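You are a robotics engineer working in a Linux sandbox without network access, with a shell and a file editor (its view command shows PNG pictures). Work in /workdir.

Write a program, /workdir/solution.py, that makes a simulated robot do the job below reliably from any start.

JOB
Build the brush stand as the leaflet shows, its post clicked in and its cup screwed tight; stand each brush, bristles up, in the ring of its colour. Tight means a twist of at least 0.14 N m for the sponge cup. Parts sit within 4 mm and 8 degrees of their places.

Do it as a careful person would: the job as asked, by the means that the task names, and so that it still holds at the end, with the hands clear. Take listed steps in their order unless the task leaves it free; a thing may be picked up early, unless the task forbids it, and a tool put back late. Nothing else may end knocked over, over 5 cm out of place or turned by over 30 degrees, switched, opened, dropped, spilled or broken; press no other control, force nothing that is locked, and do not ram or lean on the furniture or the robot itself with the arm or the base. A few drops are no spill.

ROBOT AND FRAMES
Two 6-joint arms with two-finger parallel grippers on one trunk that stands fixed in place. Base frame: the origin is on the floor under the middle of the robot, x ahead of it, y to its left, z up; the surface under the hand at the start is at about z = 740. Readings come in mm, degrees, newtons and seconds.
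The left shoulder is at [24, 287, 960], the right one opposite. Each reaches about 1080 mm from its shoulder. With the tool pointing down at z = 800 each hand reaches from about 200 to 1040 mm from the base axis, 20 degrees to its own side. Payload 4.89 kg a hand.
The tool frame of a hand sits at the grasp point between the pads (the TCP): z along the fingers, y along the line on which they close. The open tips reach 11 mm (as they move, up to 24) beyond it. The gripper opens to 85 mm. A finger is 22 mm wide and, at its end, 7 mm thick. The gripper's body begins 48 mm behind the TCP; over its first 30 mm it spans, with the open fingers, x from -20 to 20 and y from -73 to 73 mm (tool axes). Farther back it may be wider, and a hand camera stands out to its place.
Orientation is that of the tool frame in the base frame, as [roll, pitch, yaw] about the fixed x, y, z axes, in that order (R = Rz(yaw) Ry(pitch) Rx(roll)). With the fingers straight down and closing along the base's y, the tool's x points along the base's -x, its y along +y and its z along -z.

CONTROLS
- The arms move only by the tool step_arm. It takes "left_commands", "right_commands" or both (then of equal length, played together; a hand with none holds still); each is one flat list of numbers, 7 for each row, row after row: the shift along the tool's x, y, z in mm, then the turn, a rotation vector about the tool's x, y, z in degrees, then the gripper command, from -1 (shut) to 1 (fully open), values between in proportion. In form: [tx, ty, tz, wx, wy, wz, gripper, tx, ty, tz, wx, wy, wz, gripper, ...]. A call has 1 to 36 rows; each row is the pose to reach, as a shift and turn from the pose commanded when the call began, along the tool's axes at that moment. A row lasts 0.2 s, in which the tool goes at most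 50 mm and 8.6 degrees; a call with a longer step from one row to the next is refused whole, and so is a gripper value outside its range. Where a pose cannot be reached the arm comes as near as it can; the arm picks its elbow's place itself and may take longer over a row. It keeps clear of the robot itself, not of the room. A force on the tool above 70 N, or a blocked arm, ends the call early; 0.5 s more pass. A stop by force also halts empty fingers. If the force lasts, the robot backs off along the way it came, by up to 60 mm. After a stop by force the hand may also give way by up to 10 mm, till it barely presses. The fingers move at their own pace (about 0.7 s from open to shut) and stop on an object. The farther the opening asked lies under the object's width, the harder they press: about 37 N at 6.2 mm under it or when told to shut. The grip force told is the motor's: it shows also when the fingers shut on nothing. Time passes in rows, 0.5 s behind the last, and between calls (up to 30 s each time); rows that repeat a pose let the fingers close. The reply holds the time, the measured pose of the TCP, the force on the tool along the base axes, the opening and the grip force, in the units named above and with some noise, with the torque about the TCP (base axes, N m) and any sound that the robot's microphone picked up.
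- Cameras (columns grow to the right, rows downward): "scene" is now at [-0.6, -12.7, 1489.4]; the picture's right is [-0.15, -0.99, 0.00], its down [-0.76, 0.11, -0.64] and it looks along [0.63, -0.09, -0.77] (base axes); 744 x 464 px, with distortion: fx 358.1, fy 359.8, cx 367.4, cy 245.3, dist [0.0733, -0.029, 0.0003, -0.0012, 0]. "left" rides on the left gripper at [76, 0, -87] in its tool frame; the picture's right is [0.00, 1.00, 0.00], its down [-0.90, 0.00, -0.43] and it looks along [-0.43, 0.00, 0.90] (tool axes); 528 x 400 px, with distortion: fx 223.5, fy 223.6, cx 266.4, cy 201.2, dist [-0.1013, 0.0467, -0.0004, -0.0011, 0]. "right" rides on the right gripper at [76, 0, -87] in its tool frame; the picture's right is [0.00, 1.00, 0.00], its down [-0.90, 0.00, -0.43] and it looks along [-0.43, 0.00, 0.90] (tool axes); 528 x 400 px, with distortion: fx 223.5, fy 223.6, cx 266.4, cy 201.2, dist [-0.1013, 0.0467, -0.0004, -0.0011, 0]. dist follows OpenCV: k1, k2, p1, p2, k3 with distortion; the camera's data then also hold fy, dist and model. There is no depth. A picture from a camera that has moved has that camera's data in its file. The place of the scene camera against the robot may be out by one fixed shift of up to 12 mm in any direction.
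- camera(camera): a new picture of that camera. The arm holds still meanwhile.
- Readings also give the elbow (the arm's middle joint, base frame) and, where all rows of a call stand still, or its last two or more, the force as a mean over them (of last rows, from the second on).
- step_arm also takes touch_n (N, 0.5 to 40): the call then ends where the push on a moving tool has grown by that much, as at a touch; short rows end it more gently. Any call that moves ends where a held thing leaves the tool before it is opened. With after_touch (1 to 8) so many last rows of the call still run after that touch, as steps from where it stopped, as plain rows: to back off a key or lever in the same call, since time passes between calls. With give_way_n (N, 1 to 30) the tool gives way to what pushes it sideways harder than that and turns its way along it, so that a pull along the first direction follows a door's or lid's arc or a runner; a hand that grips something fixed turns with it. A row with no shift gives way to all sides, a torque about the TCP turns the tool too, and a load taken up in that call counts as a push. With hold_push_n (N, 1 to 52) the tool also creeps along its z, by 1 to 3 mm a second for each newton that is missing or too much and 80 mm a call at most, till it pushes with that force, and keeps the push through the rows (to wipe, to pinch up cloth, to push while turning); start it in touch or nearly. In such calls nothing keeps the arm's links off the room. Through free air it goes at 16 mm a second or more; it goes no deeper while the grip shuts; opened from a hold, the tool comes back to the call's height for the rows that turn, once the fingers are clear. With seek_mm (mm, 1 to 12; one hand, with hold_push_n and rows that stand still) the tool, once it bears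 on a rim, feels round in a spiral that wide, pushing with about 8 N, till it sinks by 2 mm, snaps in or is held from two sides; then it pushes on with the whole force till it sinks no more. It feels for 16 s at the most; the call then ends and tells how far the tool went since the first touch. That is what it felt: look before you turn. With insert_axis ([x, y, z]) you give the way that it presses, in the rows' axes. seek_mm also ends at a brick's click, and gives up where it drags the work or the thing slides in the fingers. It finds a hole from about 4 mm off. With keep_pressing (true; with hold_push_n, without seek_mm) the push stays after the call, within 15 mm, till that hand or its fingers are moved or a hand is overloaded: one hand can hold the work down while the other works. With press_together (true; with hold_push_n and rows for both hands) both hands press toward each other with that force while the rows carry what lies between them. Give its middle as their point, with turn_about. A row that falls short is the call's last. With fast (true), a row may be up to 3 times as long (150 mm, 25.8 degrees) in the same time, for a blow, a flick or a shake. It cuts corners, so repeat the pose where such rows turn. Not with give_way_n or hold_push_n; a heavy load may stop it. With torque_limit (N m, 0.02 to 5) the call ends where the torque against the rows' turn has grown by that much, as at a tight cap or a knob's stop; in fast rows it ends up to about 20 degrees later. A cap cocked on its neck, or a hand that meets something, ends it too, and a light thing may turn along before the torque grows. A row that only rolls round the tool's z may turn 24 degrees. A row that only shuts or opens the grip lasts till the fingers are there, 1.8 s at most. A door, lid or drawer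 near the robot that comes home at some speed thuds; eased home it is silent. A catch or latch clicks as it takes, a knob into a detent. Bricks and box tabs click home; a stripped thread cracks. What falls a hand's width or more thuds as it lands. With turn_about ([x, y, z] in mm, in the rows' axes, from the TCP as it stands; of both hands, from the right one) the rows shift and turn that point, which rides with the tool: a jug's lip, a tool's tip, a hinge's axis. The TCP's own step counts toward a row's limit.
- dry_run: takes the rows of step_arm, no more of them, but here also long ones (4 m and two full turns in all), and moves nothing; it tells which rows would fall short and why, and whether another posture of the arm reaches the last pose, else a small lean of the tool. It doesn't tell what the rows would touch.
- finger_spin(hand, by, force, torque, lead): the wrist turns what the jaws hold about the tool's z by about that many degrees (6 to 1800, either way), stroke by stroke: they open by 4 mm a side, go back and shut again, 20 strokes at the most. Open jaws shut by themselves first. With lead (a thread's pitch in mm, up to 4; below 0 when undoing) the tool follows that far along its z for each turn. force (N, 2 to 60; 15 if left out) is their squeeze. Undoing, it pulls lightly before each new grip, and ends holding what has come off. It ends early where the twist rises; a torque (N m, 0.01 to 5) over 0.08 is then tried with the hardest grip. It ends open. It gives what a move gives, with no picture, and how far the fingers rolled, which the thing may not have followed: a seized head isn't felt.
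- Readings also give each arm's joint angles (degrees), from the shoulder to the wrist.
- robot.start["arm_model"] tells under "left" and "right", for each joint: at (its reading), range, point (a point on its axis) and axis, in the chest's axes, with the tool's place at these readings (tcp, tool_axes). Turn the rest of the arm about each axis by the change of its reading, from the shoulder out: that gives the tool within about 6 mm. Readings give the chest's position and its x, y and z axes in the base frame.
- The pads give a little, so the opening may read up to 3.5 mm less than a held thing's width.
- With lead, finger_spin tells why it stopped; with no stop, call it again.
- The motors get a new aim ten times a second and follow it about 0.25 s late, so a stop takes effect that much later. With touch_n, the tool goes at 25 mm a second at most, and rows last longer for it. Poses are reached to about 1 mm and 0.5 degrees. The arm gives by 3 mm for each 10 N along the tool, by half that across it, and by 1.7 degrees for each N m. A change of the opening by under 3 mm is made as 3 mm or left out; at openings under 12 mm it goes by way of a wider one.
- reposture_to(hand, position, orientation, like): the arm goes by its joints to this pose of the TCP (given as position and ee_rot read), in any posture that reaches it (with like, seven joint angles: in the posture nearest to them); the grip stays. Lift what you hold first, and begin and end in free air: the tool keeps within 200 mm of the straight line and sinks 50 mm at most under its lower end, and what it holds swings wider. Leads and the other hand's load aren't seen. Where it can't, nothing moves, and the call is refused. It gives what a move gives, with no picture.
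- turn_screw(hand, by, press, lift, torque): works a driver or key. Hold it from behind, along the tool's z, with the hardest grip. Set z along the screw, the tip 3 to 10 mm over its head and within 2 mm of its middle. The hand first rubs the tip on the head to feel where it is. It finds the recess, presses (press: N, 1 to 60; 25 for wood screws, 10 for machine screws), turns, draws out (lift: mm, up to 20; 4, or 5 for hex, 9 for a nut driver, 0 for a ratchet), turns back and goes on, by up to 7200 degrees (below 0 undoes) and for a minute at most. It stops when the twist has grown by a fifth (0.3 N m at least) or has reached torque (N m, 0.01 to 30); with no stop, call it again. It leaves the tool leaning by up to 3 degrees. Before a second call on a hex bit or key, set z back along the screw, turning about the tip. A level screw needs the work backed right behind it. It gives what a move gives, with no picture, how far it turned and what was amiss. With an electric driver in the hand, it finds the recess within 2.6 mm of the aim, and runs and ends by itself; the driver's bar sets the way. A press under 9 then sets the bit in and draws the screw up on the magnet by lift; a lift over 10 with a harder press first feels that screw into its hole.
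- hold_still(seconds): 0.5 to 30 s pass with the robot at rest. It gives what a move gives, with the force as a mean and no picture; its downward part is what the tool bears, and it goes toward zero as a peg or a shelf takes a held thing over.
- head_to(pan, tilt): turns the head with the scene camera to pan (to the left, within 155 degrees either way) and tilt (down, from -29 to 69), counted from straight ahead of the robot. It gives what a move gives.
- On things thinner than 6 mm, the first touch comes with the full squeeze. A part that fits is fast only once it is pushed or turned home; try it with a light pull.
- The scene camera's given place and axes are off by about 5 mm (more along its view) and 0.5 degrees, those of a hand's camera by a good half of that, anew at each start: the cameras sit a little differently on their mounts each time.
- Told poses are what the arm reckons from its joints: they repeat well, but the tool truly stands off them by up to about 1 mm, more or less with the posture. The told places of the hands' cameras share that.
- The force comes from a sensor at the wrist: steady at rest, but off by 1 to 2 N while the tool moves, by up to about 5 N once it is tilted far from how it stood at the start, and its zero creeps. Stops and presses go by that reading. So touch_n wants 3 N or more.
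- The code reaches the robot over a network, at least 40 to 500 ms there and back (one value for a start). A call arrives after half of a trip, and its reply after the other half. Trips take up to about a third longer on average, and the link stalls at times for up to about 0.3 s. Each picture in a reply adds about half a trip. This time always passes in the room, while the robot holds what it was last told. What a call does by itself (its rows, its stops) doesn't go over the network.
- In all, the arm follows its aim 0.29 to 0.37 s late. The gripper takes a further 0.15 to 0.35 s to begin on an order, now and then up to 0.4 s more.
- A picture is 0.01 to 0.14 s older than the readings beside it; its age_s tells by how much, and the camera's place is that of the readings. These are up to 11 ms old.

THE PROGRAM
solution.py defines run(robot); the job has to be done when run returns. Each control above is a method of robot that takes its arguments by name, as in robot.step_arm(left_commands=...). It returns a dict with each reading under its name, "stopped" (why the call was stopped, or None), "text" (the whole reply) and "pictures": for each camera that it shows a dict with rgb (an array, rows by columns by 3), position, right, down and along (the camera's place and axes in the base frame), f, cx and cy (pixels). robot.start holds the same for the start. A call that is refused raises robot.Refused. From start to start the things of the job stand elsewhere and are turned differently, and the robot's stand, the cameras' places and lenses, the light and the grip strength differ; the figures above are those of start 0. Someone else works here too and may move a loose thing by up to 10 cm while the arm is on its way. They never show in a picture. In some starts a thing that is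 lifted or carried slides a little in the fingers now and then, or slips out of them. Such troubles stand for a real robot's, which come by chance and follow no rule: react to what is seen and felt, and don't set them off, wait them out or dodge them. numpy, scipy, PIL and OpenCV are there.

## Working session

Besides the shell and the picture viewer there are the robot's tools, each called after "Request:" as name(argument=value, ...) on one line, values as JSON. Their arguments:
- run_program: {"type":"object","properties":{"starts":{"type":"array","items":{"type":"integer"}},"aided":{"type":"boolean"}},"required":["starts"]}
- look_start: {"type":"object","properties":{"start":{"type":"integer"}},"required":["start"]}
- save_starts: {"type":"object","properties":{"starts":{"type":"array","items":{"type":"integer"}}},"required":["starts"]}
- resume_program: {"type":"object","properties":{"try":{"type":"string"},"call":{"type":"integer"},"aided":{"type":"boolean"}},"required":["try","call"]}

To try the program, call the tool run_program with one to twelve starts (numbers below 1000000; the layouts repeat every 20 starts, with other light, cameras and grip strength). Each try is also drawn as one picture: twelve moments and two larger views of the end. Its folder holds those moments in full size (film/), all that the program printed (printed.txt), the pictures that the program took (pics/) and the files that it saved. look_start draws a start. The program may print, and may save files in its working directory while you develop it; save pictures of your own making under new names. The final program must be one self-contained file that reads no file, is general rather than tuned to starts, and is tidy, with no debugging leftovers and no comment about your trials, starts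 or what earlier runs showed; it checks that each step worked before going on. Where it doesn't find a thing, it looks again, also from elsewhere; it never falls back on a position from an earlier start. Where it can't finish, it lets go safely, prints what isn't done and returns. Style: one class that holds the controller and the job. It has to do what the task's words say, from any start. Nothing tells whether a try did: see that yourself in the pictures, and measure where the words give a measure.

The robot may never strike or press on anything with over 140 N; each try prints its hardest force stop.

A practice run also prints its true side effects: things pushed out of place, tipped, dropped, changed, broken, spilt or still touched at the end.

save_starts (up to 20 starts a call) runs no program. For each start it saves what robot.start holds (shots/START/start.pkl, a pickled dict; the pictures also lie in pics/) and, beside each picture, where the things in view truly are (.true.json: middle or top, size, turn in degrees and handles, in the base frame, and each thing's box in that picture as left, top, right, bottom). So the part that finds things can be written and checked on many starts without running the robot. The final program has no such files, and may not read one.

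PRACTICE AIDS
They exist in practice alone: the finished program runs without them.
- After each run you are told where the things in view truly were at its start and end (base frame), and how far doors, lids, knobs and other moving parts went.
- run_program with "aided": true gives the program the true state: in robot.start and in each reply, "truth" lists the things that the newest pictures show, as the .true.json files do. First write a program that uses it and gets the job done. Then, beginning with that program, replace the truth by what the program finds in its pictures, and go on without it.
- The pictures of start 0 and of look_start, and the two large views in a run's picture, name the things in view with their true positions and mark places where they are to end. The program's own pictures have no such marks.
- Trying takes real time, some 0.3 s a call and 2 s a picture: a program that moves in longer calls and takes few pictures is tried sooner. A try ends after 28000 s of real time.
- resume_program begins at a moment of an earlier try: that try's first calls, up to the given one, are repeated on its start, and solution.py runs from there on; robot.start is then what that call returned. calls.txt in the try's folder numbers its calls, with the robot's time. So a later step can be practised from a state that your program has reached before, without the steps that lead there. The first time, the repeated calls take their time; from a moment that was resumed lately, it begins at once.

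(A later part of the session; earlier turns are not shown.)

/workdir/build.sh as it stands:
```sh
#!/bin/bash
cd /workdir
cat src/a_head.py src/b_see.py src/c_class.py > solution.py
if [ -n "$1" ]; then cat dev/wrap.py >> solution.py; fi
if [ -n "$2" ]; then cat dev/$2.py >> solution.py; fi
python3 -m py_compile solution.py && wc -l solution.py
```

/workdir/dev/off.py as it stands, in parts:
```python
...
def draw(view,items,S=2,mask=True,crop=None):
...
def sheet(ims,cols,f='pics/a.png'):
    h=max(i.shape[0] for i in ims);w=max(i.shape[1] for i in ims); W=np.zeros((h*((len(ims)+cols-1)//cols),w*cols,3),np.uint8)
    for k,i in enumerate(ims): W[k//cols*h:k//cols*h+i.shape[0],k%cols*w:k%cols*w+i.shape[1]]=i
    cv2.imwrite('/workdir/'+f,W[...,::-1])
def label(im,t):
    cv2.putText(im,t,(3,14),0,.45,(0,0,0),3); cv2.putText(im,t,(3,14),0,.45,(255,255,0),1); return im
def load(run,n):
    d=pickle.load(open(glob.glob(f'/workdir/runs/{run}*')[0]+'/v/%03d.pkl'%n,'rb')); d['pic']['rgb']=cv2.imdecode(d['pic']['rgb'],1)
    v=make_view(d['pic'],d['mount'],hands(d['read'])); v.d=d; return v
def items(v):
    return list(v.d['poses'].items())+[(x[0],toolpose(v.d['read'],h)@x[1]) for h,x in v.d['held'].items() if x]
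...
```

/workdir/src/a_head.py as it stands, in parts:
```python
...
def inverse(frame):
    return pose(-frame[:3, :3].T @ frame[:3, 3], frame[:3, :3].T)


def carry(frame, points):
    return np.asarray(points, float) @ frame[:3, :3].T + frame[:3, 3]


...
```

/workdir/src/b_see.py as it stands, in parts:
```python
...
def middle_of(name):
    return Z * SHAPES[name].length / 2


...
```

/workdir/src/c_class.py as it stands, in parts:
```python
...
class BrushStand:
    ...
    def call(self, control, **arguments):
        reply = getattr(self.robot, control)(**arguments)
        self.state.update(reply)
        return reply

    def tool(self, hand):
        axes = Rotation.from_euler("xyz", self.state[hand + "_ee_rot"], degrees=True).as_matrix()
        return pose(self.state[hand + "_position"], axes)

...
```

```bash
cd /workdir && for s in 0 8 17; do echo == $s; awk '/> install/{p=1} p' runs/012_start$s/log.txt | awk '/> recover/{exit} 1' | grep -v "view\|sightings\|search" | cut -c1-230 | tail -n +9; done
```

```text
== 0
  62.6   > pick left post
  62.6    > choose_grasp left post
  62.6       [(np.float64(0.02), array([-5.4, -0. ,  0. ]), 38), (np.float64(0.04), array([-0.1, -0. ,  0. ]), 38)]
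  62.6    < choose_grasp [namespace(cost=np.float64(0.02190043345735881), yaw=180, tool=array([[ -1. ,   0.1,   0. , 524.7],
       [  0.1,   1. ,   0. , 259.9],
       [  0. ,   0. ,  -1. , 850. ],
       [  0. ,   0. ,   0. ,   1. ]]), opening=38, grasp=array([[  1.,  -0.,   0.,   0.],
       [ -0.,  -1.,   0.,   0.],
       [  0.,   0.,  -1., 106.],
       [  0.,   0.,   0.,   1.]]), in_reach=True), namespace(cost=np.float64(0.03662165348213625), yaw=0, tool=array([[ -1. ,   0. ,   0. , 571.7],
       [  0. ,   1. ,   0. , -51.1],
       [  0. ,   0. ,  -1. , 852. ],
       [  0. ,   0. ,   0. ,   1. ]]), opening=38, grasp=array([[ -1.,  -0.,   0.,   0.],
       [  0.,   1.,   0.,   0.],
       [  0.,   0.,  -1., 106.],
       [  0.,   0.,   0.,   1.]]), in_reach=True)] cpu 0.1
  67.8    . step l [525.4 260.1 938.6] [-5.3  0.2 -0.2] F [0.1 0.2 0. ] g 38.3 0.0   
  69.3    . step l [524.4 260.2 914.5] [-5.3  0.3  0.3] F [-0.3  0.1  0.2] g 38.3 0.1   
  69.3    > measure post
  69.3    < measure True cpu 0.0 post [524.7 259.8 804.5] yaw 174.6 tilt 0.0 | err [-0.3 -1.2 -0.5] yaw 0.0 tilt 0
  72.4    . step l [524.5 259.8 880.2] [-5.3 -0.3 -0.2] F [ 0.4 -0.1  0.3] g 38.3 0.0 {'touch_n': 5}  
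  72.4    > measure post
  72.4    < measure True cpu 0.0 post [524.9 259.9 804.5] yaw 174.6 tilt 0.0 | err [-0.1 -1.1 -0.5] yaw 0.0 tilt 0
  75.3    . step l [525.2 259.5 849.9] [-5.3  0.1  0.3] F [-0.1  0.1  0.5] g 38.3 0.0 {'touch_n': 5}  
  75.3    > measure post
  75.3    < measure True cpu 0.0 post [525.1 259.9 804.5] yaw 174.6 tilt 0.0 | err [ 0.1 -1.1 -0.5] yaw 0.0 tilt 0
  77.3    . step l [525.2 259.7 850. ] [-5.7  0.1 -0.2] F [-0.3 -0.1  0. ] g 38.3 0.0   
  78.8    . step l [525.2 259.7 850. ] [-5.3  0.1 -0.2] F [-0.2  0.1  0.4] g 38.3 0.0   
  80.7    . step l [525.3 259.7 850. ] [-5.1 -0.4  0.4] F [0.  0.2 0.2] g 13.9 36.6   
  80.7   < pick  cpu 0.3
  80.7   > insert left post
  82.4    . step l [524.1 261.3 933.3] [-5.2 -0.2  0.5] F [-0.2  0.8 -6.3] g 13.9 36.9   
  85.3    . step l [572.3 -51.6 934.7] [-0.4  0.3 -0.6] F [-0.4  0.4 -0.3] g 13.9 36.9   
  86.8    . step l [571.2 -50.9 893.9] [ 0.1 -0.2 -0. ] F [ 0.  -0.3 -0.2] g 13.9 37.1   ['heard: thud, thud, thud']
  86.8    > check_stand left
  86.8     > measure foot
  86.8     < measure True cpu 0.1 foot [576.5 -56.6 751. ] yaw -1.3 tilt 0.0 | err [-0.5 -1.6  0. ] yaw -1.0 tilt 0
  86.8    < check_stand  cpu 0.1 foot [576.5 -56.6 751. ] yaw -1.3 tilt 0.0 | err [-0.5 -1.6  0. ] yaw -1.0 tilt 0
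  86.8    > check_grip left
  86.8      held [  0.3   0.  106. ] [ -0.1  -0.  -57.3] post [570.8 -50.9 848.4] yaw -179.9 tilt 0.3 | err [ 0.8  0.1 -0.6] yaw 0.0 tilt 2
  86.8      fit  [  1.3  -0.  105.6] [ -0.8  -0.  -57.3] post [570.6 -50.9 848.8] yaw -179.9 tilt 1.0 | err [ 0.6  0.1 -0.2] yaw 0.0 tilt 2
  86.8      fit  [ -2.9  -0.  108. ] [  1.3  -0.  -57.3] post [572.5 -50.9 846.4] yaw -179.9 tilt 1.1 | err [ 2.5  0.1 -2.6] yaw 0.0 tilt 2
  86.8      scores 0.69 0.68
  86.8    < check_grip  cpu 0.1
  90.2    . step l [572.9 -56.3 872.7] [-0.9  0.3 -0.1] F [ 0.  -0.2 -0.2] g 13.9 36.8   
  91.8    . step l [573.2 -56.2 873.4] [-1.4 -0.1  0.5] F [-0.4  0.3 -0.3] g 13.9 37.2   
  93.2    . step l [572.  -57.1 873.2] [-1.4  0.3 -0.2] F [-0.3  0.4 -0.6] g 13.9 36.6   
  94.7    . step l [573.2 -56.3 872.8] [-1.4  0.3 -0.2] F [-0.6  0.  -0.4] g 13.9 36.1   
  96.4    . step l [573.8 -56.  864.4] [-1.4  0.3 -0.1] F [ 0.3 -0.2 -0.1] g 13.9 36.2 {'touch_n': 4} stopped in row 5 (left hand): the force on the tool changed by as much as was asked; the commanded pose now li 
 114.9    . step l [570.1 -49.6 850.7] [-2.5 -0.5 -1.8] F [-3.2 -9.6  7.4] g 14.9 36.6 {'hold_push_n': 8, 'seek_mm': 5}  
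 114.9        ["left joints allow a turn about the tool's z of: [200.0, -140.0]", 'the left tool went since the first touch: [-3.2, 6.4, -1.9]']
 116.4    . step l [570.2 -49.5 850.8] [-2.5 -0.5 -1.9] F [ -2.7 -10.1   3.2] g 14.9 36.7   
 117.9    . step l [569.9 -50.5 851.4] [-2.6 -0.4 -2.2] F [ 0.2 -2.5  0.9] g 13.9 36.7 {'touch_n': 4} stopped in row 3 (left hand): the force on the tool changed by as much as was asked; the commanded pose now li 
 117.9   < insert  cpu 0.4
 117.9   > click left
 119.4    . step l [571.2 -52.1 849.3] [-2.5 -0.4 -1.7] F [ 0.8 -5.4 15.5] g 13.9 37.4 {'hold_push_n': 20}  ['heard: snap']
 120.9    . step l [571.2 -52.1 849.3] [-2.5 -0.4 -1.7] F [ 2.3 -6.2  4.2] g 13.9 37.3   
 122.2    . hold r [ 541.6 -447.4 1019.2] [84.8 25.2  0.2] F [0.1 1.3 0.3] g 85.1 0.0 {'seconds': 0.5}  
 123.7    . step l [570.9 -51.9 849.3] [-2.6 -0.4 -1.7] F [ 2.4 -6.6 -0.2] g 13.9 37.1   
 125.0    . hold r [ 541.7 -447.4 1019.2] [84.8 25.2  0.2] F [0.4 1.2 0.2] g 85.1 0.1 {'seconds': 0.5}  
 126.5    . step l [570.8 -51.9 849.3] [-2.5 -0.3 -1.7] F [ 2.8 -6.8  1.8] g 13.9 36.9   
 128.0    . step l [570.9 -51.8 849.3] [-2.5 -0.3 -1.7] F [-3.3 -2.  29.4] g 13.9 37.5 {'hold_push_n': 30}  
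 129.5    . step l [570.8 -51.8 849.3] [-2.5 -0.2 -1.7] F [ 0.6 -5.  10.4] g 13.9 37.0   
 130.8    . hold r [ 541.4 -447.4 1019.6] [84.8 25.2  0.2] F [0.4 1.1 0.3] g 85.1 0.0 {'seconds': 0.5}  
 132.3    . step l [570.8 -51.8 849.2] [-2.5 -0.2 -1.7] F [ 1.5 -3.1  6.3] g 13.9 36.6   
 133.7    . hold r [ 541.4 -447.3 1019.5] [84.8 25.2  0.2] F [0.6 1.1 0.4] g 85.1 0.0 {'seconds': 0.5}  
 135.2    . step l [570.8 -51.8 849.3] [-2.5 -0.2 -1.7] F [ 1.1 -2.8  8.3] g 13.9 36.8   
 135.2   ! click RuntimeError('the post does not click in')
 135.2  ! install RuntimeError('the post does not click in')
== 8
  68.9   > pick left post
  68.9    > choose_grasp left post
  68.9       [(np.float64(0.03), array([-6., -0.,  0.]), 38), (np.float64(0.03), array([ 0.1, -0. ,  0. ]), 38)]
  68.9    < choose_grasp [namespace(cost=np.float64(0.026591622059299422), yaw=180, tool=array([[ -1. ,   0.1,   0. , 624.7],
       [  0.1,   1. ,   0. , 340. ],
       [  0. ,   0. ,  -1. , 850. ],
       [  0. ,   0. ,   0. ,   1. ]]), opening=38, grasp=array([[  1.,  -0.,   0.,   0.],
       [ -0.,  -1.,   0.,   0.],
       [  0.,   0.,  -1., 106.],
       [  0.,   0.,   0.,   1.]]), in_reach=True), namespace(cost=np.float64(0.03300402204719513), yaw=0, tool=array([[ -1. ,  -0. ,   0. , 672.5],
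       [ -0. ,   1. ,   0. ,  -0.6],
       [  0. ,   0. ,  -1. , 852. ],
       [  0. ,   0. ,   0. ,   1. ]]), opening=38, grasp=array([[ -1.,  -0.,   0.,   0.],
       [  0.,   1.,   0.,   0.],
       [  0.,   0.,  -1., 106.],
       [  0.,   0.,   0.,   1.]]), in_reach=True)] cpu 0.1
  75.0    . step l [624.1 340.  938.8] [-5.9  0.2 -0. ] F [-0.1  0.4  0.2] g 38.1 0.0   
  76.7    . step l [625.  340.2 915.1] [-6.4 -0.2 -0. ] F [ 0.   0.1 -0.1] g 38.1 0.0   
  76.7    > measure post
  76.7    < measure True cpu 0.0 post [625.  340.  804.5] yaw 174.0 tilt 0.0 | err [-0.  -1.  -0.5] yaw -2.0 tilt 0
  80.1    . step l [625.  340.  880.2] [-5.9  0.2  0. ] F [-0.2  0.3  0.6] g 38.1 0.1 {'touch_n': 5}  
  80.1    > measure post
  80.1    < measure True cpu 0.0 post [624.9 340.  804.5] yaw 174.0 tilt 0.0 | err [-0.1 -1.  -0.5] yaw -2.0 tilt 0
  83.3    . step l [624.9 340.  849.7] [-5.9 -0.3 -0. ] F [-0.3  0.2  0.6] g 38.1 0.0 {'touch_n': 5}  
  83.3    > measure post
  83.3    < measure True cpu 0.1 post [625.1 340.  804.5] yaw 174.0 tilt 0.0 | err [ 0.1 -1.  -0.5] yaw -2.0 tilt 0
  85.7    . step l [624.8 340.  849.7] [-5.9  0.2 -0. ] F [-0.3  0.5  0.3] g 38.1 0.0   
  87.3    . step l [625.8 340.  850. ] [-6.4  0.2  0. ] F [-0.4  0.3  0.1] g 38.1 0.1   
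  89.0    . step l [625.  340.1 849.8] [-5.9 -0.3 -0. ] F [0.1 0.4 0.3] g 38.1 0.0   
  91.0    . step l [624.9 340.2 849.8] [-5.9 -0.3  0.1] F [0.  0.9 0.4] g 14.1 26.8   
  91.0   < pick  cpu 0.3
  91.0   > insert left post
  93.0    . step l [624.9 340.  913.5] [-5.9 -0.3 -0. ] F [-0.4  0.  -0.6] g 14.1 26.4   
  96.0    . step l [671.8  -0.5 911.8] [ 0.2 -0.4  0.1] F [-0.4  0.7 -0.3] g 14.1 27.1   
  97.7    . step l [672.   -0.7 892.4] [ 0.2 -0.   0.2] F [-0.2  0.3  0.1] g 14.1 26.7   
  97.7    > check_stand left
  97.7     > measure foot
  97.7     < measure True cpu 0.1 foot [676.6  -0.5 751. ] yaw 0.1 tilt 0.0 | err [ 0.6 -0.5  0. ] yaw 0.0 tilt 0
  97.7    < check_stand  cpu 0.2 foot [676.6  -0.5 751. ] yaw 0.1 tilt 0.0 | err [ 0.6 -0.5  0. ] yaw 0.0 tilt 0
  97.7    > check_grip left
  97.7      held [ -0.7   0.  105.8] [  0.3  -0.  -57.3] post [672.4  -0.5 847.1] yaw -179.8 tilt 0.4 | err [ 0.4 -0.5  0.1] yaw 1.0 tilt 0
  97.7      fit  [ -1.6  -0.  105.4] [  0.5  -0.  -57.3] post [673.1  -0.5 847.5] yaw -179.8 tilt 0.5 | err [ 1.1 -0.5  0.5] yaw 1.0 tilt 0
  97.7      fit  [ -5.9  -0.  109.6] [  3.8   0.  -57.2] post [673.9  -0.5 843.2] yaw -179.8 tilt 3.8 | err [ 1.9 -0.5 -3.8] yaw 1.0 tilt 0
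  97.7      scores 0.72 0.65
  97.7    < check_grip  cpu 0.1
 101.6    . step l [673.2  -0.7 872.9] [ 0.2 -0.5 -0.3] F [-0.4  0.6  0.8] g 14.1 27.5   
 103.2    . step l [672.   -0.6 872.8] [-0.3 -0.1  0.2] F [0.3 0.2 0.1] g 14.1 26.7   
 104.9    . step l [673.3   0.2 872.8] [ 0.2 -0.6  0.2] F [0.  0.1 0.3] g 14.1 27.3   
 106.6    . step l [671.9  -0.6 872.6] [ 0.2 -0.  -0.3] F [ 0.   0.7 -0.4] g 14.1 26.3   
 108.9    . step l [672.1  -0.9 853.3] [ 0.2 -0.   0.1] F [0.1 0.6 1.1] g 14.1 27.0 {'touch_n': 4} stopped in row 7 (left hand): the force on the tool changed by as much as was asked; the commanded pose now li 
 108.9   < insert  cpu 0.3
 108.9   > click left
 110.5    . step l [672.2  -0.1 852.1] [ 0.2 -0.   0.1] F [-4.7  4.1 16.5] g 14.1 26.5 {'hold_push_n': 20}  ['heard: snap']
 112.2    . step l [672.1  -0.1 852.1] [0.3 0.  0.2] F [-2.7  3.8  6.7] g 14.1 26.5   
 113.6    . hold r [ 647.  -400.6 1020.1] [85.  25.   0.1] F [-0.6 -0.1  0.7] g 85.1 0.1 {'seconds': 0.5}  
 115.2    . step l [672.2  -0.2 852.1] [0.3 0.  0.2] F [-1.5  3.4  2.6] g 14.1 26.9   
 116.6    . hold r [ 647.1 -400.6 1020.1] [85.  25.   0.1] F [-0.1 -0.3  0.6] g 85.1 0.1 {'seconds': 0.5}  
 118.3    . step l [672.2  -0.1 852.1] [ 0.3 -0.   0.1] F [-1.6  1.1  4.5] g 14.1 26.7   
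 119.9    . step l [672.5  -0.2 851.6] [0.2 0.2 0.1] F [-7.3  4.4 26.6] g 14.1 26.7 {'hold_push_n': 30}  
 121.6    . step l [672.5  -0.1 851.6] [0.2 0.2 0.1] F [-3.9  2.2  9.9] g 14.1 27.3   
 123.0    . hold r [ 646.7 -400.5 1020.3] [85.  25.   0.1] F [-0.4  0.2  0.6] g 85.1 0.1 {'seconds': 0.5}  
 124.6    . step l [672.6  -0.2 851.6] [0.2 0.1 0.1] F [-3.4  4.2  6.1] g 14.1 26.8   
 126.0    . hold r [ 646.8 -400.5 1020.2] [85.  25.   0.1] F [-0.2 -0.1  0.1] g 85.1 0.1 {'seconds': 0.5}  
 127.7    . step l [672.6  -0.2 851.6] [0.2 0.1 0.1] F [-2.8  1.6  7.8] g 14.1 26.7   
 127.7   ! click RuntimeError('the post does not click in')
 127.7  ! install RuntimeError('the post does not click in')
== 17
  53.0   > pick left post
  53.0    > choose_grasp left post
  53.0       [(np.float64(0.03), array([-5.7, -0. ,  0. ]), 38), (np.float64(0.03), array([-0.1, -0. ,  0. ]), 38)]
  53.0    < choose_grasp [namespace(cost=np.float64(0.03013468554196383), yaw=180, tool=array([[ -1. ,   0.1,   0. , 424.3],
       [  0.1,   1. ,   0. , 366.5],
       [  0. ,   0. ,  -1. , 850. ],
       [  0. ,   0. ,   0. ,   1. ]]), opening=38, grasp=array([[  1.,  -0.,   0.,   0.],
       [ -0.,  -1.,   0.,   0.],
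       [  0.,   0.,  -1., 106.],
       [  0.,   0.,   0.,   1.]]), in_reach=True), namespace(cost=np.float64(0.03488877593808628), yaw=0, tool=array([[ -1. ,   0. ,   0. , 472.5],
       [  0. ,   1. ,   0. ,  48.2],
       [  0. ,   0. ,  -1. , 852. ],
       [  0. ,   0. ,   0. ,   1. ]]), opening=38, grasp=array([[ -1.,   0.,   0.,   0.],
       [ -0.,   1.,   0.,   0.],
       [  0.,   0.,  -1., 106.],
       [  0.,   0.,   0.,   1.]]), in_reach=True)] cpu 0.1
  57.5    . step l [424.2 366.3 938.1] [-5.7 -0.  -0.3] F [ 0.2  0.3 -0.5] g 38.4 0.0   
  58.9    . step l [423.8 366.3 915.4] [-5.7 -0.1  0.2] F [ 0.4 -0.2  0.2] g 38.4 0.0   
  58.9    > measure post
  58.9    < measure True cpu 0.0 post [423.9 366.3 804.5] yaw 174.3 tilt 0.0 | err [ 0.9 -1.7 -0.5] yaw 0.0 tilt 0
  61.5    . step l [424.1 366.4 880.1] [-5.7 -0.1  0.2] F [ 0.6 -0.1  0.4] g 38.4 0.2 {'touch_n': 5}  
  61.5    > measure post
  61.5    < measure True cpu 0.0 post [424.7 366.5 804.5] yaw 174.3 tilt 0.0 | err [ 1.7 -1.5 -0.5] yaw 0.0 tilt 0
  63.9    . step l [425.1 366.7 850.2] [-5.7  0.4 -0.2] F [ 0.3  0.  -0.3] g 38.4 0.1 {'touch_n': 5}  
  63.9    > measure post
  63.9    < measure True cpu 0.1 post [425.  366.5 804.5] yaw 174.3 tilt 0.0 | err [ 2.  -1.5 -0.5] yaw 0.0 tilt 0
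  65.4    . step l [425.1 366.6 850.2] [-5.7 -0.2  0.2] F [-0.1  0.  -0.6] g 38.4 0.0   
  67.1    . step l [425.  366.6 849.2] [-5.6 -0.2  0.2] F [ 0.1  0.1 -0.3] g 14.3 31.7   
  67.1   < pick  cpu 0.3
  67.1   > insert left post
  68.7    . step l [424.9 366.7 913.3] [-5.9 -0.  -0.1] F [ 1.8 -0.1 -5.9] g 13.9 31.9   
  71.5    . step l [472.2  47.8 912.3] [-0.5 -0.5  0.4] F [ 0.5  1.3 -1. ] g 13.9 32.0   
  72.8    . step l [472.1  48.8 893.5] [ 0.4 -0.  -0. ] F [ 0.2  0.2 -0.1] g 13.9 31.4   
  72.8    > check_stand left
  72.8     > measure foot
  72.8     < measure True cpu 0.1 foot [476.5  48.4 751. ] yaw -0.1 tilt 0.0 | err [ 0.5 -1.6  0. ] yaw 0.0 tilt 0
  72.8    < check_stand  cpu 0.1 foot [476.5  48.4 751. ] yaw -0.1 tilt 0.0 | err [ 0.5 -1.6  0. ] yaw 0.0 tilt 0
  72.8    > check_grip left
  72.8      held [ -0.3  -0.  106.2] [  0.2   0.  -57.3] post [472.2  48.8 847.8] yaw -179.6 tilt 0.2 | err [ 1.2 -1.2 -1.2] yaw 2.0 tilt 1
  72.8      fit  [  0.1  -0.  106.2] [  0.    0.  -57.3] post [471.9  48.8 847.8] yaw -179.6 tilt 0.0 | err [ 0.9 -1.2 -1.2] yaw 2.0 tilt 1
  72.8      fit  [ -4.4   0.  100.2] [  5.6  -0.  -57. ] post [470.6  48.8 853.5] yaw -179.6 tilt 5.6 | err [-0.4 -1.2  4.5] yaw 2.0 tilt 1
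  72.8      scores 0.61 0.57
  72.8    < check_grip  cpu 0.1
  74.8    . step l [472.6  48.  872.7] [-0.1 -0.  -0. ] F [ 0.5  0.5 -0.7] g 13.9 31.4   
  76.2    . step l [472.6  48.  873.7] [-0.1 -0.5 -0.1] F [0.2 0.2 0. ] g 13.9 31.6   
  77.5    . step l [473.1  49.2 873.1] [-0.1 -0.  -0. ] F [ 0.1  0.5 -0.4] g 13.9 31.7   
  78.9    . step l [472.4  48.1 873.2] [-0.1 -0.5 -0.1] F [ 0.   0.1 -0.1] g 13.9 31.3   
  80.4    . step l [472.7  48.6 863.6] [-0.1 -0.5 -0. ] F [ 0.5  1.2 -1.2] g 13.9 31.8 {'touch_n': 4} stopped in row 5 (left hand): the force on the tool changed by as much as was asked; the commanded pose now li 
  98.7    . step l [467.6  49.1 850.2] [-0.6  0.4 -0.3] F [ 3.5 -1.1  8.9] g 13.9 31.9 {'hold_push_n': 8, 'seek_mm': 5}  
  98.7        ["left joints allow a turn about the tool's z of: [200.0, -140.0]", 'the left tool went since the first touch: [-5.1, 0.7, -2.2]']
 100.1    . step l [466.8  49.6 850.1] [-0.6  0.3 -0.4] F [ 3.6 -1.8  2.4] g 13.9 31.6   
 101.4    . step l [466.9  49.8 850.1] [-0.6  0.1 -0.4] F [ 2.9 -2.1  4.5] g 13.9 32.1 {'touch_n': 4}  
 101.4   < insert  cpu 0.3
 101.4   > click left
 102.8    . step l [469.3  49.5 848.9] [-0.6  0.2 -0.3] F [ 7.  -0.4 16.4] g 13.9 31.4 {'hold_push_n': 20}  ['heard: snap']
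 104.1    . step l [468.8  49.6 848.9] [-0.6  0.2 -0.3] F [ 9.  -1.7  3.8] g 13.9 31.8   
 105.2    . hold r [ 441.1 -330.3 1019.3] [85.  25.   0.1] F [ 0.4  0.8 -0.8] g 85.3 0.1 {'seconds': 0.5}  
 106.5    . step l [467.9  49.8 848.9] [-0.6 -0.  -0.3] F [ 7.2 -1.7 -1.9] g 13.9 32.0   
 107.6    . hold r [ 441.1 -330.3 1019.3] [85.  25.   0.1] F [ 0.4  0.8 -0.7] g 85.3 0.0 {'seconds': 0.5}  
 108.9    . step l [467.8  49.9 848.9] [-0.6 -0.  -0.3] F [ 5.7 -2.2  1.1] g 13.9 31.6   
 110.2    . step l [467.8  49.7 848.9] [-0.6  0.1 -0.3] F [ 0.   1.8 28. ] g 13.9 31.9 {'hold_push_n': 30}  
 111.6    . step l [467.8  49.9 848.9] [-0.6  0.1 -0.3] F [ 4.1 -0.6  8.5] g 13.9 31.7   
 112.6    . hold r [ 440.9 -330.3 1019.4] [85.  25.   0.1] F [ 0.4  0.4 -0.5] g 85.3 0.0 {'seconds': 0.5}  
 114.0    . step l [467.8  49.9 848.9] [-0.6  0.1 -0.3] F [ 5.3 -1.9  3.4] g 13.9 32.6   
 115.0    . hold r [ 441.  -330.3 1019.4] [85.  25.   0.1] F [ 0.5  0.6 -0.3] g 85.3 0.0 {'seconds': 0.5}  
 116.4    . step l [467.7  49.8 848.9] [-0.6  0.1 -0.3] F [4.1 1.3 6.5] g 13.9 32.2   
 116.4   ! click RuntimeError('the post does not click in')
 116.4  ! install RuntimeError('the post does not click in')
```

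```bash
cd /workdir && sed -i 's/self.say(.<., name, r if isinstance(r, (bool, np.bool_, float, list)) else/self.say("<", name, r if isinstance(r, (bool, np.bool_, float, list)) and name != "choose_grasp" else/' dev/wrap.py && awk '/> pick/{p=1} p' runs/012_start1/log.txt | awk '/> recover/{exit} 1' | grep -v "view\|sightings\|search\|^  *\[\|> meas\|check_" | cut -c1-190 | head -50; awk '/> recover/{p=1} p' runs/012_start8/log.txt | head -8 | cut -c1-200
```

```text
  63.0   > pick left post
  63.0    > choose_grasp left post
  63.0       [(np.float64(0.03), array([-7.8, -0. ,  0. ]), 38), (np.float64(0.03), array([-0.4, -0. ,  0. ]), 38)]
  63.0    < choose_grasp [namespace(cost=np.float64(0.026374583009277128), yaw=180, tool=array([[ -1. ,   0.1,   0. , 531.5],
  68.2    . step l [531.6 313.6 938.5] [-7.7  0.3 -0.4] F [ 0.2  0.  -0.3] g 38.3 0.1   
  69.8    . step l [531.7 313.2 915.3] [-7.6 -0.3 -0. ] F [-0.5  0.2 -0.3] g 38.3 0.1   
  69.8    < measure True cpu 0.0 post [530.7 313.1 804.5] yaw 172.2 tilt 0.0 | err [-0.3  0.1 -0.5] yaw -1.0 tilt 0
  72.9    . step l [530.2 312.8 879.3] [-8.1  0.1  0.1] F [ 0.   0.1 -0.4] g 38.3 0.1 {'touch_n': 5}  
  72.9    < measure True cpu 0.0 post [531.1 312.9 804.5] yaw 172.2 tilt 0.0 | err [ 0.1 -0.1 -0.5] yaw -1.0 tilt 0
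  75.8    . step l [530.8 312.9 850.6] [-7.6  0.1  0.1] F [-0.7  0.  -1. ] g 38.3 0.1 {'touch_n': 5}  
  75.8    < measure True cpu 0.1 post [531.3 312.9 804.5] yaw 172.2 tilt 0.0 | err [ 0.3 -0.1 -0.5] yaw -1.0 tilt 0
  77.8    . step l [531.9 313.  849.5] [-7.6  0.1  0.1] F [ 0.2 -0.1 -0.4] g 38.3 0.0   
  79.3    . step l [531.2 313.  850.7] [-8.1 -0.4 -0. ] F [-0.2  0.6 -0.1] g 38.3 0.2   
  80.8    . step l [531.  313.  849.6] [-8.1  0.1  0.1] F [-0.8  0.3 -0.4] g 38.3 0.1   
  82.7    . step l [531.1 313.5 849.7] [-7.7  0.2 -0.1] F [-0.1  2.4 -0.1] g 13.9 22.6   
  82.7   < pick  cpu 0.3
  82.7   > insert left post
  84.2    . step l [531.3 313.2 892.7] [-7.7  0.3  0.1] F [ 0.7  0.2 -6.4] g 14.5 21.6   
  87.2    . step l [570.8  -0.7 893.5] [-0.6 -0.2 -0.7] F [ 0.6  0.1 -1.4] g 13.9 21.8   
  87.2     < measure True cpu 0.1 foot [576.5  -1.3 751. ] yaw -0.6 tilt 0.0 | err [ 0.5 -0.3  0. ] yaw 0.0 tilt 0
  87.2      held [ -0.2  -0.  105.6] [ -0.1   0.  -57.3] post [570.9  -1.3 848.4] yaw 179.4 tilt 0.8 | err [ 1.9 -1.3  0.4] yaw 0.0 tilt 3
  87.2      fit  [  2.8   0.  106. ] [ -1.4  -0.  -57.3] post [569.3  -1.2 848. ] yaw 179.4 tilt 1.7 | err [ 0.3 -1.2  0. ] yaw 0.0 tilt 3
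  87.2      fit  [ -0.8  -0.  109.3] [ -1.   -0.  -57.3] post [572.5  -1.3 844.7] yaw 179.4 tilt 1.4 | err [ 3.5 -1.3 -3.3] yaw 0.0 tilt 3
  87.2      scores 0.68 0.63
  90.4    . step l [572.9  -0.5 872.5] [-0.5  0.2  0.5] F [-0.4  0.  -0.6] g 13.9 21.9   
  91.9    . step l [572.   -1.6 872.8] [-0.5  0.3 -0.1] F [-0.3  0.  -0.4] g 13.9 21.7   
  93.5    . step l [571.9  -1.6 872.7] [-0.5  0.3  0. ] F [-0.2 -0.1 -0.7] g 13.9 21.9   
  95.0    . step l [572.   -0.7 872.2] [-0.5 -0.2 -0.1] F [ 0.   0.8 -0.6] g 13.9 21.4   
  96.5    . step l [572.2  -0.7 868.3] [-0.5 -0.2 -0.1] F [ 0.6 -0.2 -0.1] g 13.9 22.1 {'touch_n': 4} stopped in row 4 (left hand): the force on the tool changed by as much as was asked; the
 114.0    . step l [577.2   1.3 865.4] [-1.  -0.1  0.2] F [0.1 1.2 6.9] g 13.9 21.8 {'hold_push_n': 8, 'seek_mm': 5}  
 114.0        ["left joints allow a turn about the tool's z of: [200.0, -140.0]", 'the left tool went since the first touch: [4.7, 2.1, -2.8]']
 115.5    . step l [576.7   1.3 865.5] [-1.  -0.   0.2] F [1.2 1.  1.8] g 13.9 21.8   
 116.8    . step l [576.3   1.2 865.3] [-1.  -0.2  0.1] F [ 0.   0.  -0.1] g 13.9 21.8 {'touch_n': 4} stopped in row 3 (left hand): the force on the tool changed by as much as was asked; the
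 118.4    . step l [575.4   0.9 892.4] [-1.  -0.3  0.1] F [-0.5 -1.3 -1.9] g 13.9 22.0   
 119.9    . step l [572.5  -0.5 892.8] [-0.5  0.2  0.2] F [ 0.5  0.5 -1. ] g 13.9 21.8   
 119.9     < measure True cpu 0.1 foot [576.5  -1.3 751. ] yaw -0.5 tilt 0.0 | err [ 0.5 -0.3  0. ] yaw 0.0 tilt 0
 119.9      held [ -0.2  -0.  105.6] [ -0.1   0.  -57.3] post [572.9  -0.3 847.7] yaw 179.5 tilt 0.2 | err [ 2.9 -0.3 -2.3] yaw 0.0 tilt 6
 119.9      fit  [  0.2   0.  106.2] [ -0.1   0.  -57.3] post [572.5  -0.3 847.1] yaw 179.5 tilt 0.2 | err [ 2.5 -0.3 -2.9] yaw 0.0 tilt 6
 119.9      fit  [ -0.    0.  106.7] [  1.8   0.  -57.3] post [570.8  -0.3 846.5] yaw 179.5 tilt 2.0 | err [ 0.8 -0.3 -3.5] yaw 0.0 tilt 6
 119.9      scores 0.70 0.61
 123.2    . step l [572.4  -1.6 872.3] [-0.5  0.2 -0.3] F [-0.7  0.  -0.3] g 13.9 21.6   
 124.7    . step l [572.3  -1.6 873.5] [-1.   0.2  0.2] F [ 0.6 -0.1 -0.4] g 13.9 21.8   
 126.2    . step l [572.6  -0.8 872.2] [-0.5 -0.3  0.1] F [-0.1  0.6 -0.4] g 13.9 21.7   
 127.7    . step l [571.4  -1.8 872.2] [-0.5  0.2 -0.3] F [ 0.2 -0.1 -0.8] g 13.9 22.1   
 129.3    . step l [571.6  -1.8 865.9] [-0.5  0.3 -0.3] F [ 0.  -0.3  0. ] g 13.9 22.3 {'touch_n': 4} stopped in row 4 (left hand): the force on the tool changed by as much as was asked; the
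 146.8    . step l [575.7   1.7 863.2] [ 0.   0.3 -0.4] F [ 0.9 -0.7  5.8] g 13.9 21.8 {'hold_push_n': 8, 'seek_mm': 5}  
 146.8        ["left joints allow a turn about the tool's z of: [200.0, -140.0]", 'the left tool went since the first touch: [3.9, 3.5, -2.9]']
 148.3    . step l [575.2   1.6 863.2] [-0.   0.5 -0.3] F [ 1.8 -0.2  2.2] g 13.9 22.0   
 149.6    . step l [575.3   1.5 863.2] [ 0.   0.3 -0.2] F [-0.5  0.  -0.2] g 13.9 21.5 {'touch_n': 4} stopped in row 2 (left hand): the force on the tool changed by as much as was asked; the
 151.1    . step l [575.2   1.5 892.7] [ 0.   0.3 -0.2] F [ 0.3 -0.7 -1.5] g 13.9 21.6   
 127.7  > recover left post
 127.7   > put_down left
 129.6    . step l [672.2  -0.8 905. ] [ 0.2 -0.1  0.1] F [ -0.6   0.  -12.7] g 14.1 26.7   
 132.7    . step l [625.2 340.5 910.1] [-5.8 -0.4 -0.1] F [  0.4  -0.3 -12.8] g 14.1 26.6   
 134.3    . step l [624.4 339.3 881.8] [-6.1 -0.1 -0. ] F [-10.1   0.9  18.1] g 14.1 27.1   
 134.3   ! put_down RuntimeError('the left hand was held up')
 134.3  ! recover RuntimeError('the left hand was held up')
 134.3  Traceback (most recent call last):
```

```bash
cd /workdir && grep -n "view\|held" runs/012_start1/log.txt | sed -n 14,32p | cut -c1-150; cat > dev/crop.py <<'E'
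# crop.py RUN S R COLS name n n n : crop around a thing (held or known)
exec(open('/workdir/dev/off.py').read())
S=float(sys.argv[2]); ims=[]; name=sys.argv[5]
for a in sys.argv[6:]:
    run,n=(a.split(':') if ':' in a else (sys.argv[1],a)); v=load(run,int(n)); it=items(v); T=dict(it)[name]
    ims.append(label(draw(v,[(name,T)] if S>0 else [],S=abs(S),mask=S>0,crop=(carry(T,middle_of(name)),float(sys.argv[3]))),f"{run}:{n} {v.d['tag']}"))
sheet(ims,int(sys.argv[4]))
E
python3 dev/crop.py 012_start1 3 85 3 post 18 21 24 19 22 25
```

```text
118:  69.8    * view 14 left
122:  72.9    * view 15 left
126:  75.8    * view 16 left
138:  87.2     * view 17 left
143:  87.2     * view 18 left
144:  87.2     * view 19 right
145:  87.2      held [ -0.2  -0.  105.6] [ -0.1   0.  -57.3] post [570.9  -1.3 848.4] yaw 179.4 tilt 0.8 | err [ 1.9 -1.3  0.4] yaw 0.0 tilt 3
162: 119.9     * view 20 left
167: 119.9     * view 21 left
168: 119.9     * view 22 right
169: 119.9      held [ -0.2  -0.  105.6] [ -0.1   0.  -57.3] post [572.9  -0.3 847.7] yaw 179.5 tilt 0.2 | err [ 2.9 -0.3 -2.3] yaw 0.0 tilt 6
186: 152.7     * view 23 left
191: 152.7     * view 24 left
192: 152.7     * view 25 right
193: 152.7      held [ -0.2  -0.  105.6] [ -0.1   0.  -57.3] post [572.7  -1.  847. ] yaw 179.5 tilt 0.3 | err [ 2.7  0.  -4. ] yaw 0.0 tilt 7
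225: 199.9    * view 26 left
227: 203.8    * view 27 left
229: 207.7    * view 28 left
248: 219.1    * view 29 left
```

View /workdir/pics/a.png

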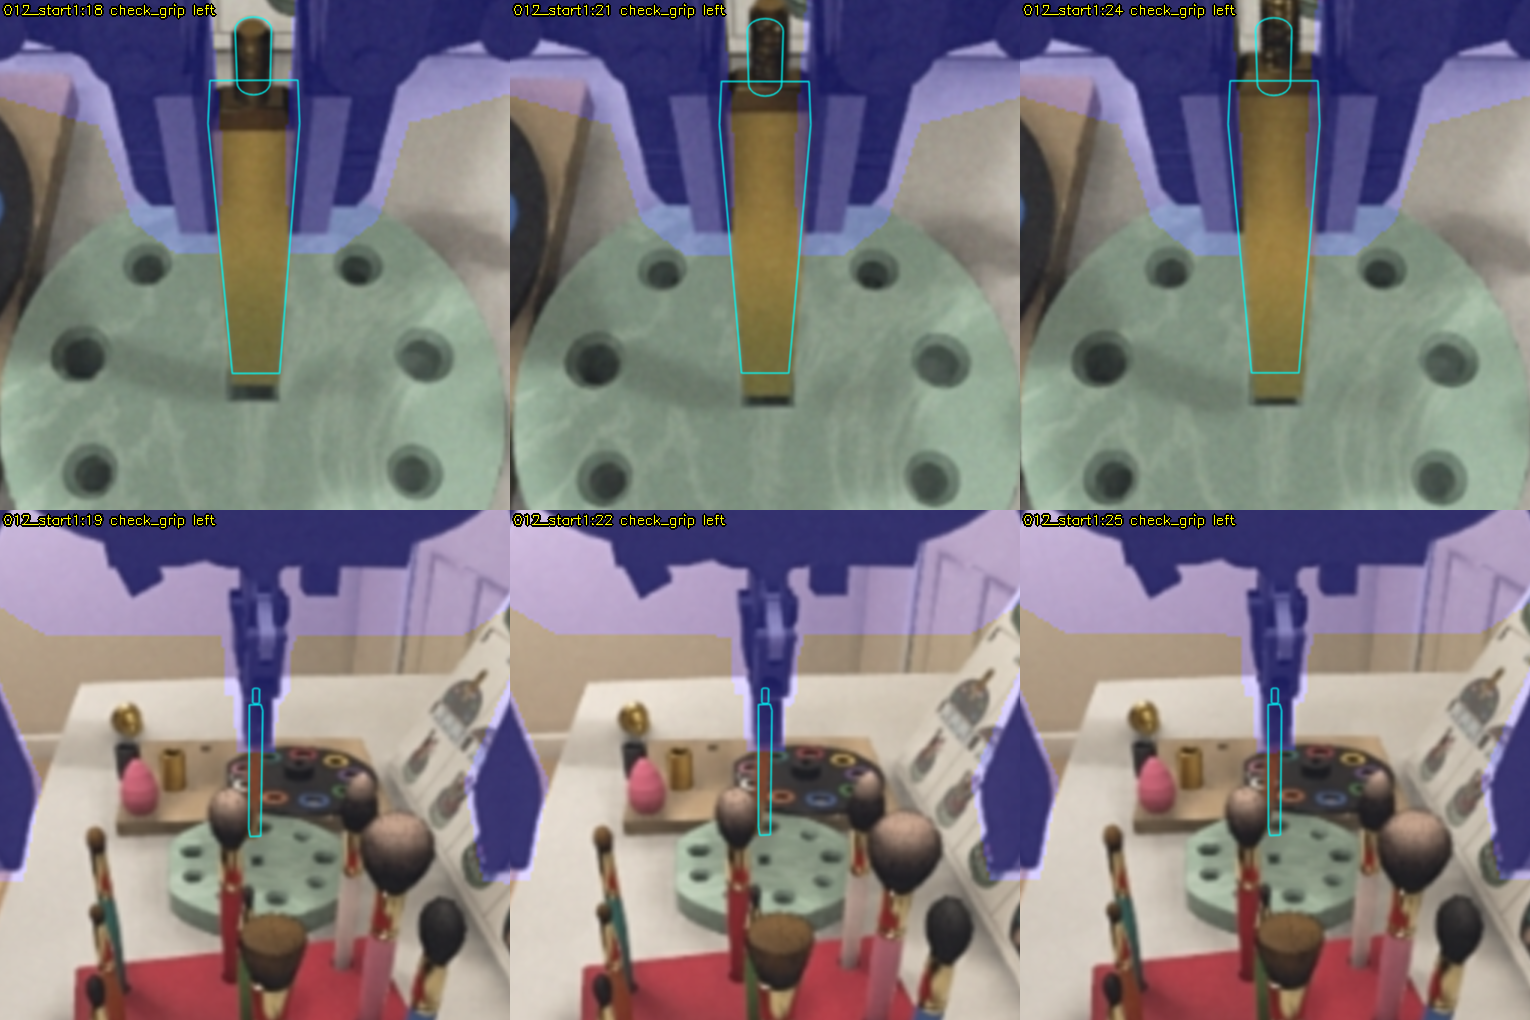

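```bash
cd /workdir
cat > dev/e5.py <<'E'
def _experiment(job):
    h='left'; R=job.robot
    def step(v, n=2, **k):
        r=job.call('step_arm', left_commands=[float(x) for x in (list(v)+[1])*n], **k); return job.tool(h)
    step([0,0,40,0,0,0],3); T0=job.tool(h); cum=np.zeros(6)
    def show(T): 
        d=inverse(T0)@T; print(np.round(cum,2).tolist(), np.round(d[:3,3],2).tolist(), np.round(Rotation.from_matrix(d[:3,:3]).as_rotvec(degrees=True),2).tolist(), job.state['left_joint angles'], file=job.lf)
    for ax,d in ((0,.3),(1,.3),(2,.3),(4,.15)):
        for s in [1]*7+[-1]*9:
            v=np.zeros(6); v[ax]=s*d; cum+=v; show(step(v))
    for i in range(4): show(step(np.zeros(6),4))
    rng=np.random.default_rng(0)
    for i in range(10):
        v=np.zeros(6); v[:3]=rng.uniform(-20,20,3); step(v); step(-v,3); show(job.tool(h))
E
./build.sh dev e5
```

```text
1256 solution.py
```

Request:
run_program(starts=[1])

```text
start 1: the program ran to its end; ended at 120 s after 89 calls; force stops 0; side effects: none; picture: runs/013_start1/film.png
truly, at the start (base frame, mm): black sleeve middle [446.0, 270.0, 774.0], turned 137.0 degrees; guide disc middle [634.0, 233.0, 766.0], turned -91.0 degrees; gold sleeve middle [495.0, 239.0, 776.0], turned 170.0 degrees; blending egg middle [466.0, 167.0, 783.0], turned -91.0 degrees; pink powder brush middle [620.0, -222.0, 832.0], turned -85.0 degrees; teal crease brush middle [465.0, -175.0, 820.0], turned -85.0 degrees; red blush brush middle [540.0, -169.0, 828.0], turned -85.0 degrees; yellow shadow brush middle [475.0, -294.0, 818.0], turned -85.0 degrees; purple buffing brush middle [550.0, -288.0, 826.0], turned -85.0 degrees; green brow brush middle [545.0, -228.0, 816.0], turned -85.0 degrees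; blue contour brush middle [625.0, -282.0, 828.0], turned -85.0 degrees; orange smudge brush middle [470.0, -235.0, 816.0], turned -85.0 degrees; white highlight brush middle [615.0, -162.0, 830.0], turned -85.0 degrees; gold post middle [531.0, 313.0, 805.0], turned -91.0 degrees; sponge cup middle [440.0, 365.0, 758.0], turned 44.0 degrees; parts board middle [582.0, 234.0, 748.0], turned -91.0 degrees
truly, at the end (base frame, mm): black sleeve middle [446.0, 270.0, 774.0], turned 137.0 degrees; guide disc middle [634.0, 233.0, 766.0], turned -91.0 degrees; gold sleeve middle [495.0, 239.0, 776.0], turned 170.0 degrees; blending egg middle [466.0, 167.0, 783.0], turned -91.0 degrees; pink powder brush middle [620.0, -222.0, 832.0], turned -85.0 degrees; teal crease brush middle [465.0, -175.0, 820.0], turned -85.0 degrees; red blush brush middle [540.0, -169.0, 828.0], turned -85.0 degrees; yellow shadow brush middle [475.0, -294.0, 818.0], turned -85.0 degrees; purple buffing brush middle [550.0, -288.0, 826.0], turned -85.0 degrees; green brow brush middle [545.0, -228.0, 816.0], turned -85.0 degrees; blue contour brush middle [625.0, -282.0, 828.0], turned -85.0 degrees; orange smudge brush middle [470.0, -235.0, 816.0], turned -85.0 degrees; white highlight brush middle [615.0, -162.0, 830.0], turned -85.0 degrees; gold post middle [531.0, 313.0, 805.0], turned -91.0 degrees; sponge cup middle [440.0, 365.0, 758.0], turned 44.0 degrees; parts board middle [582.0, 234.0, 748.0], turned -91.0 degrees
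real 45 cpu 0
```

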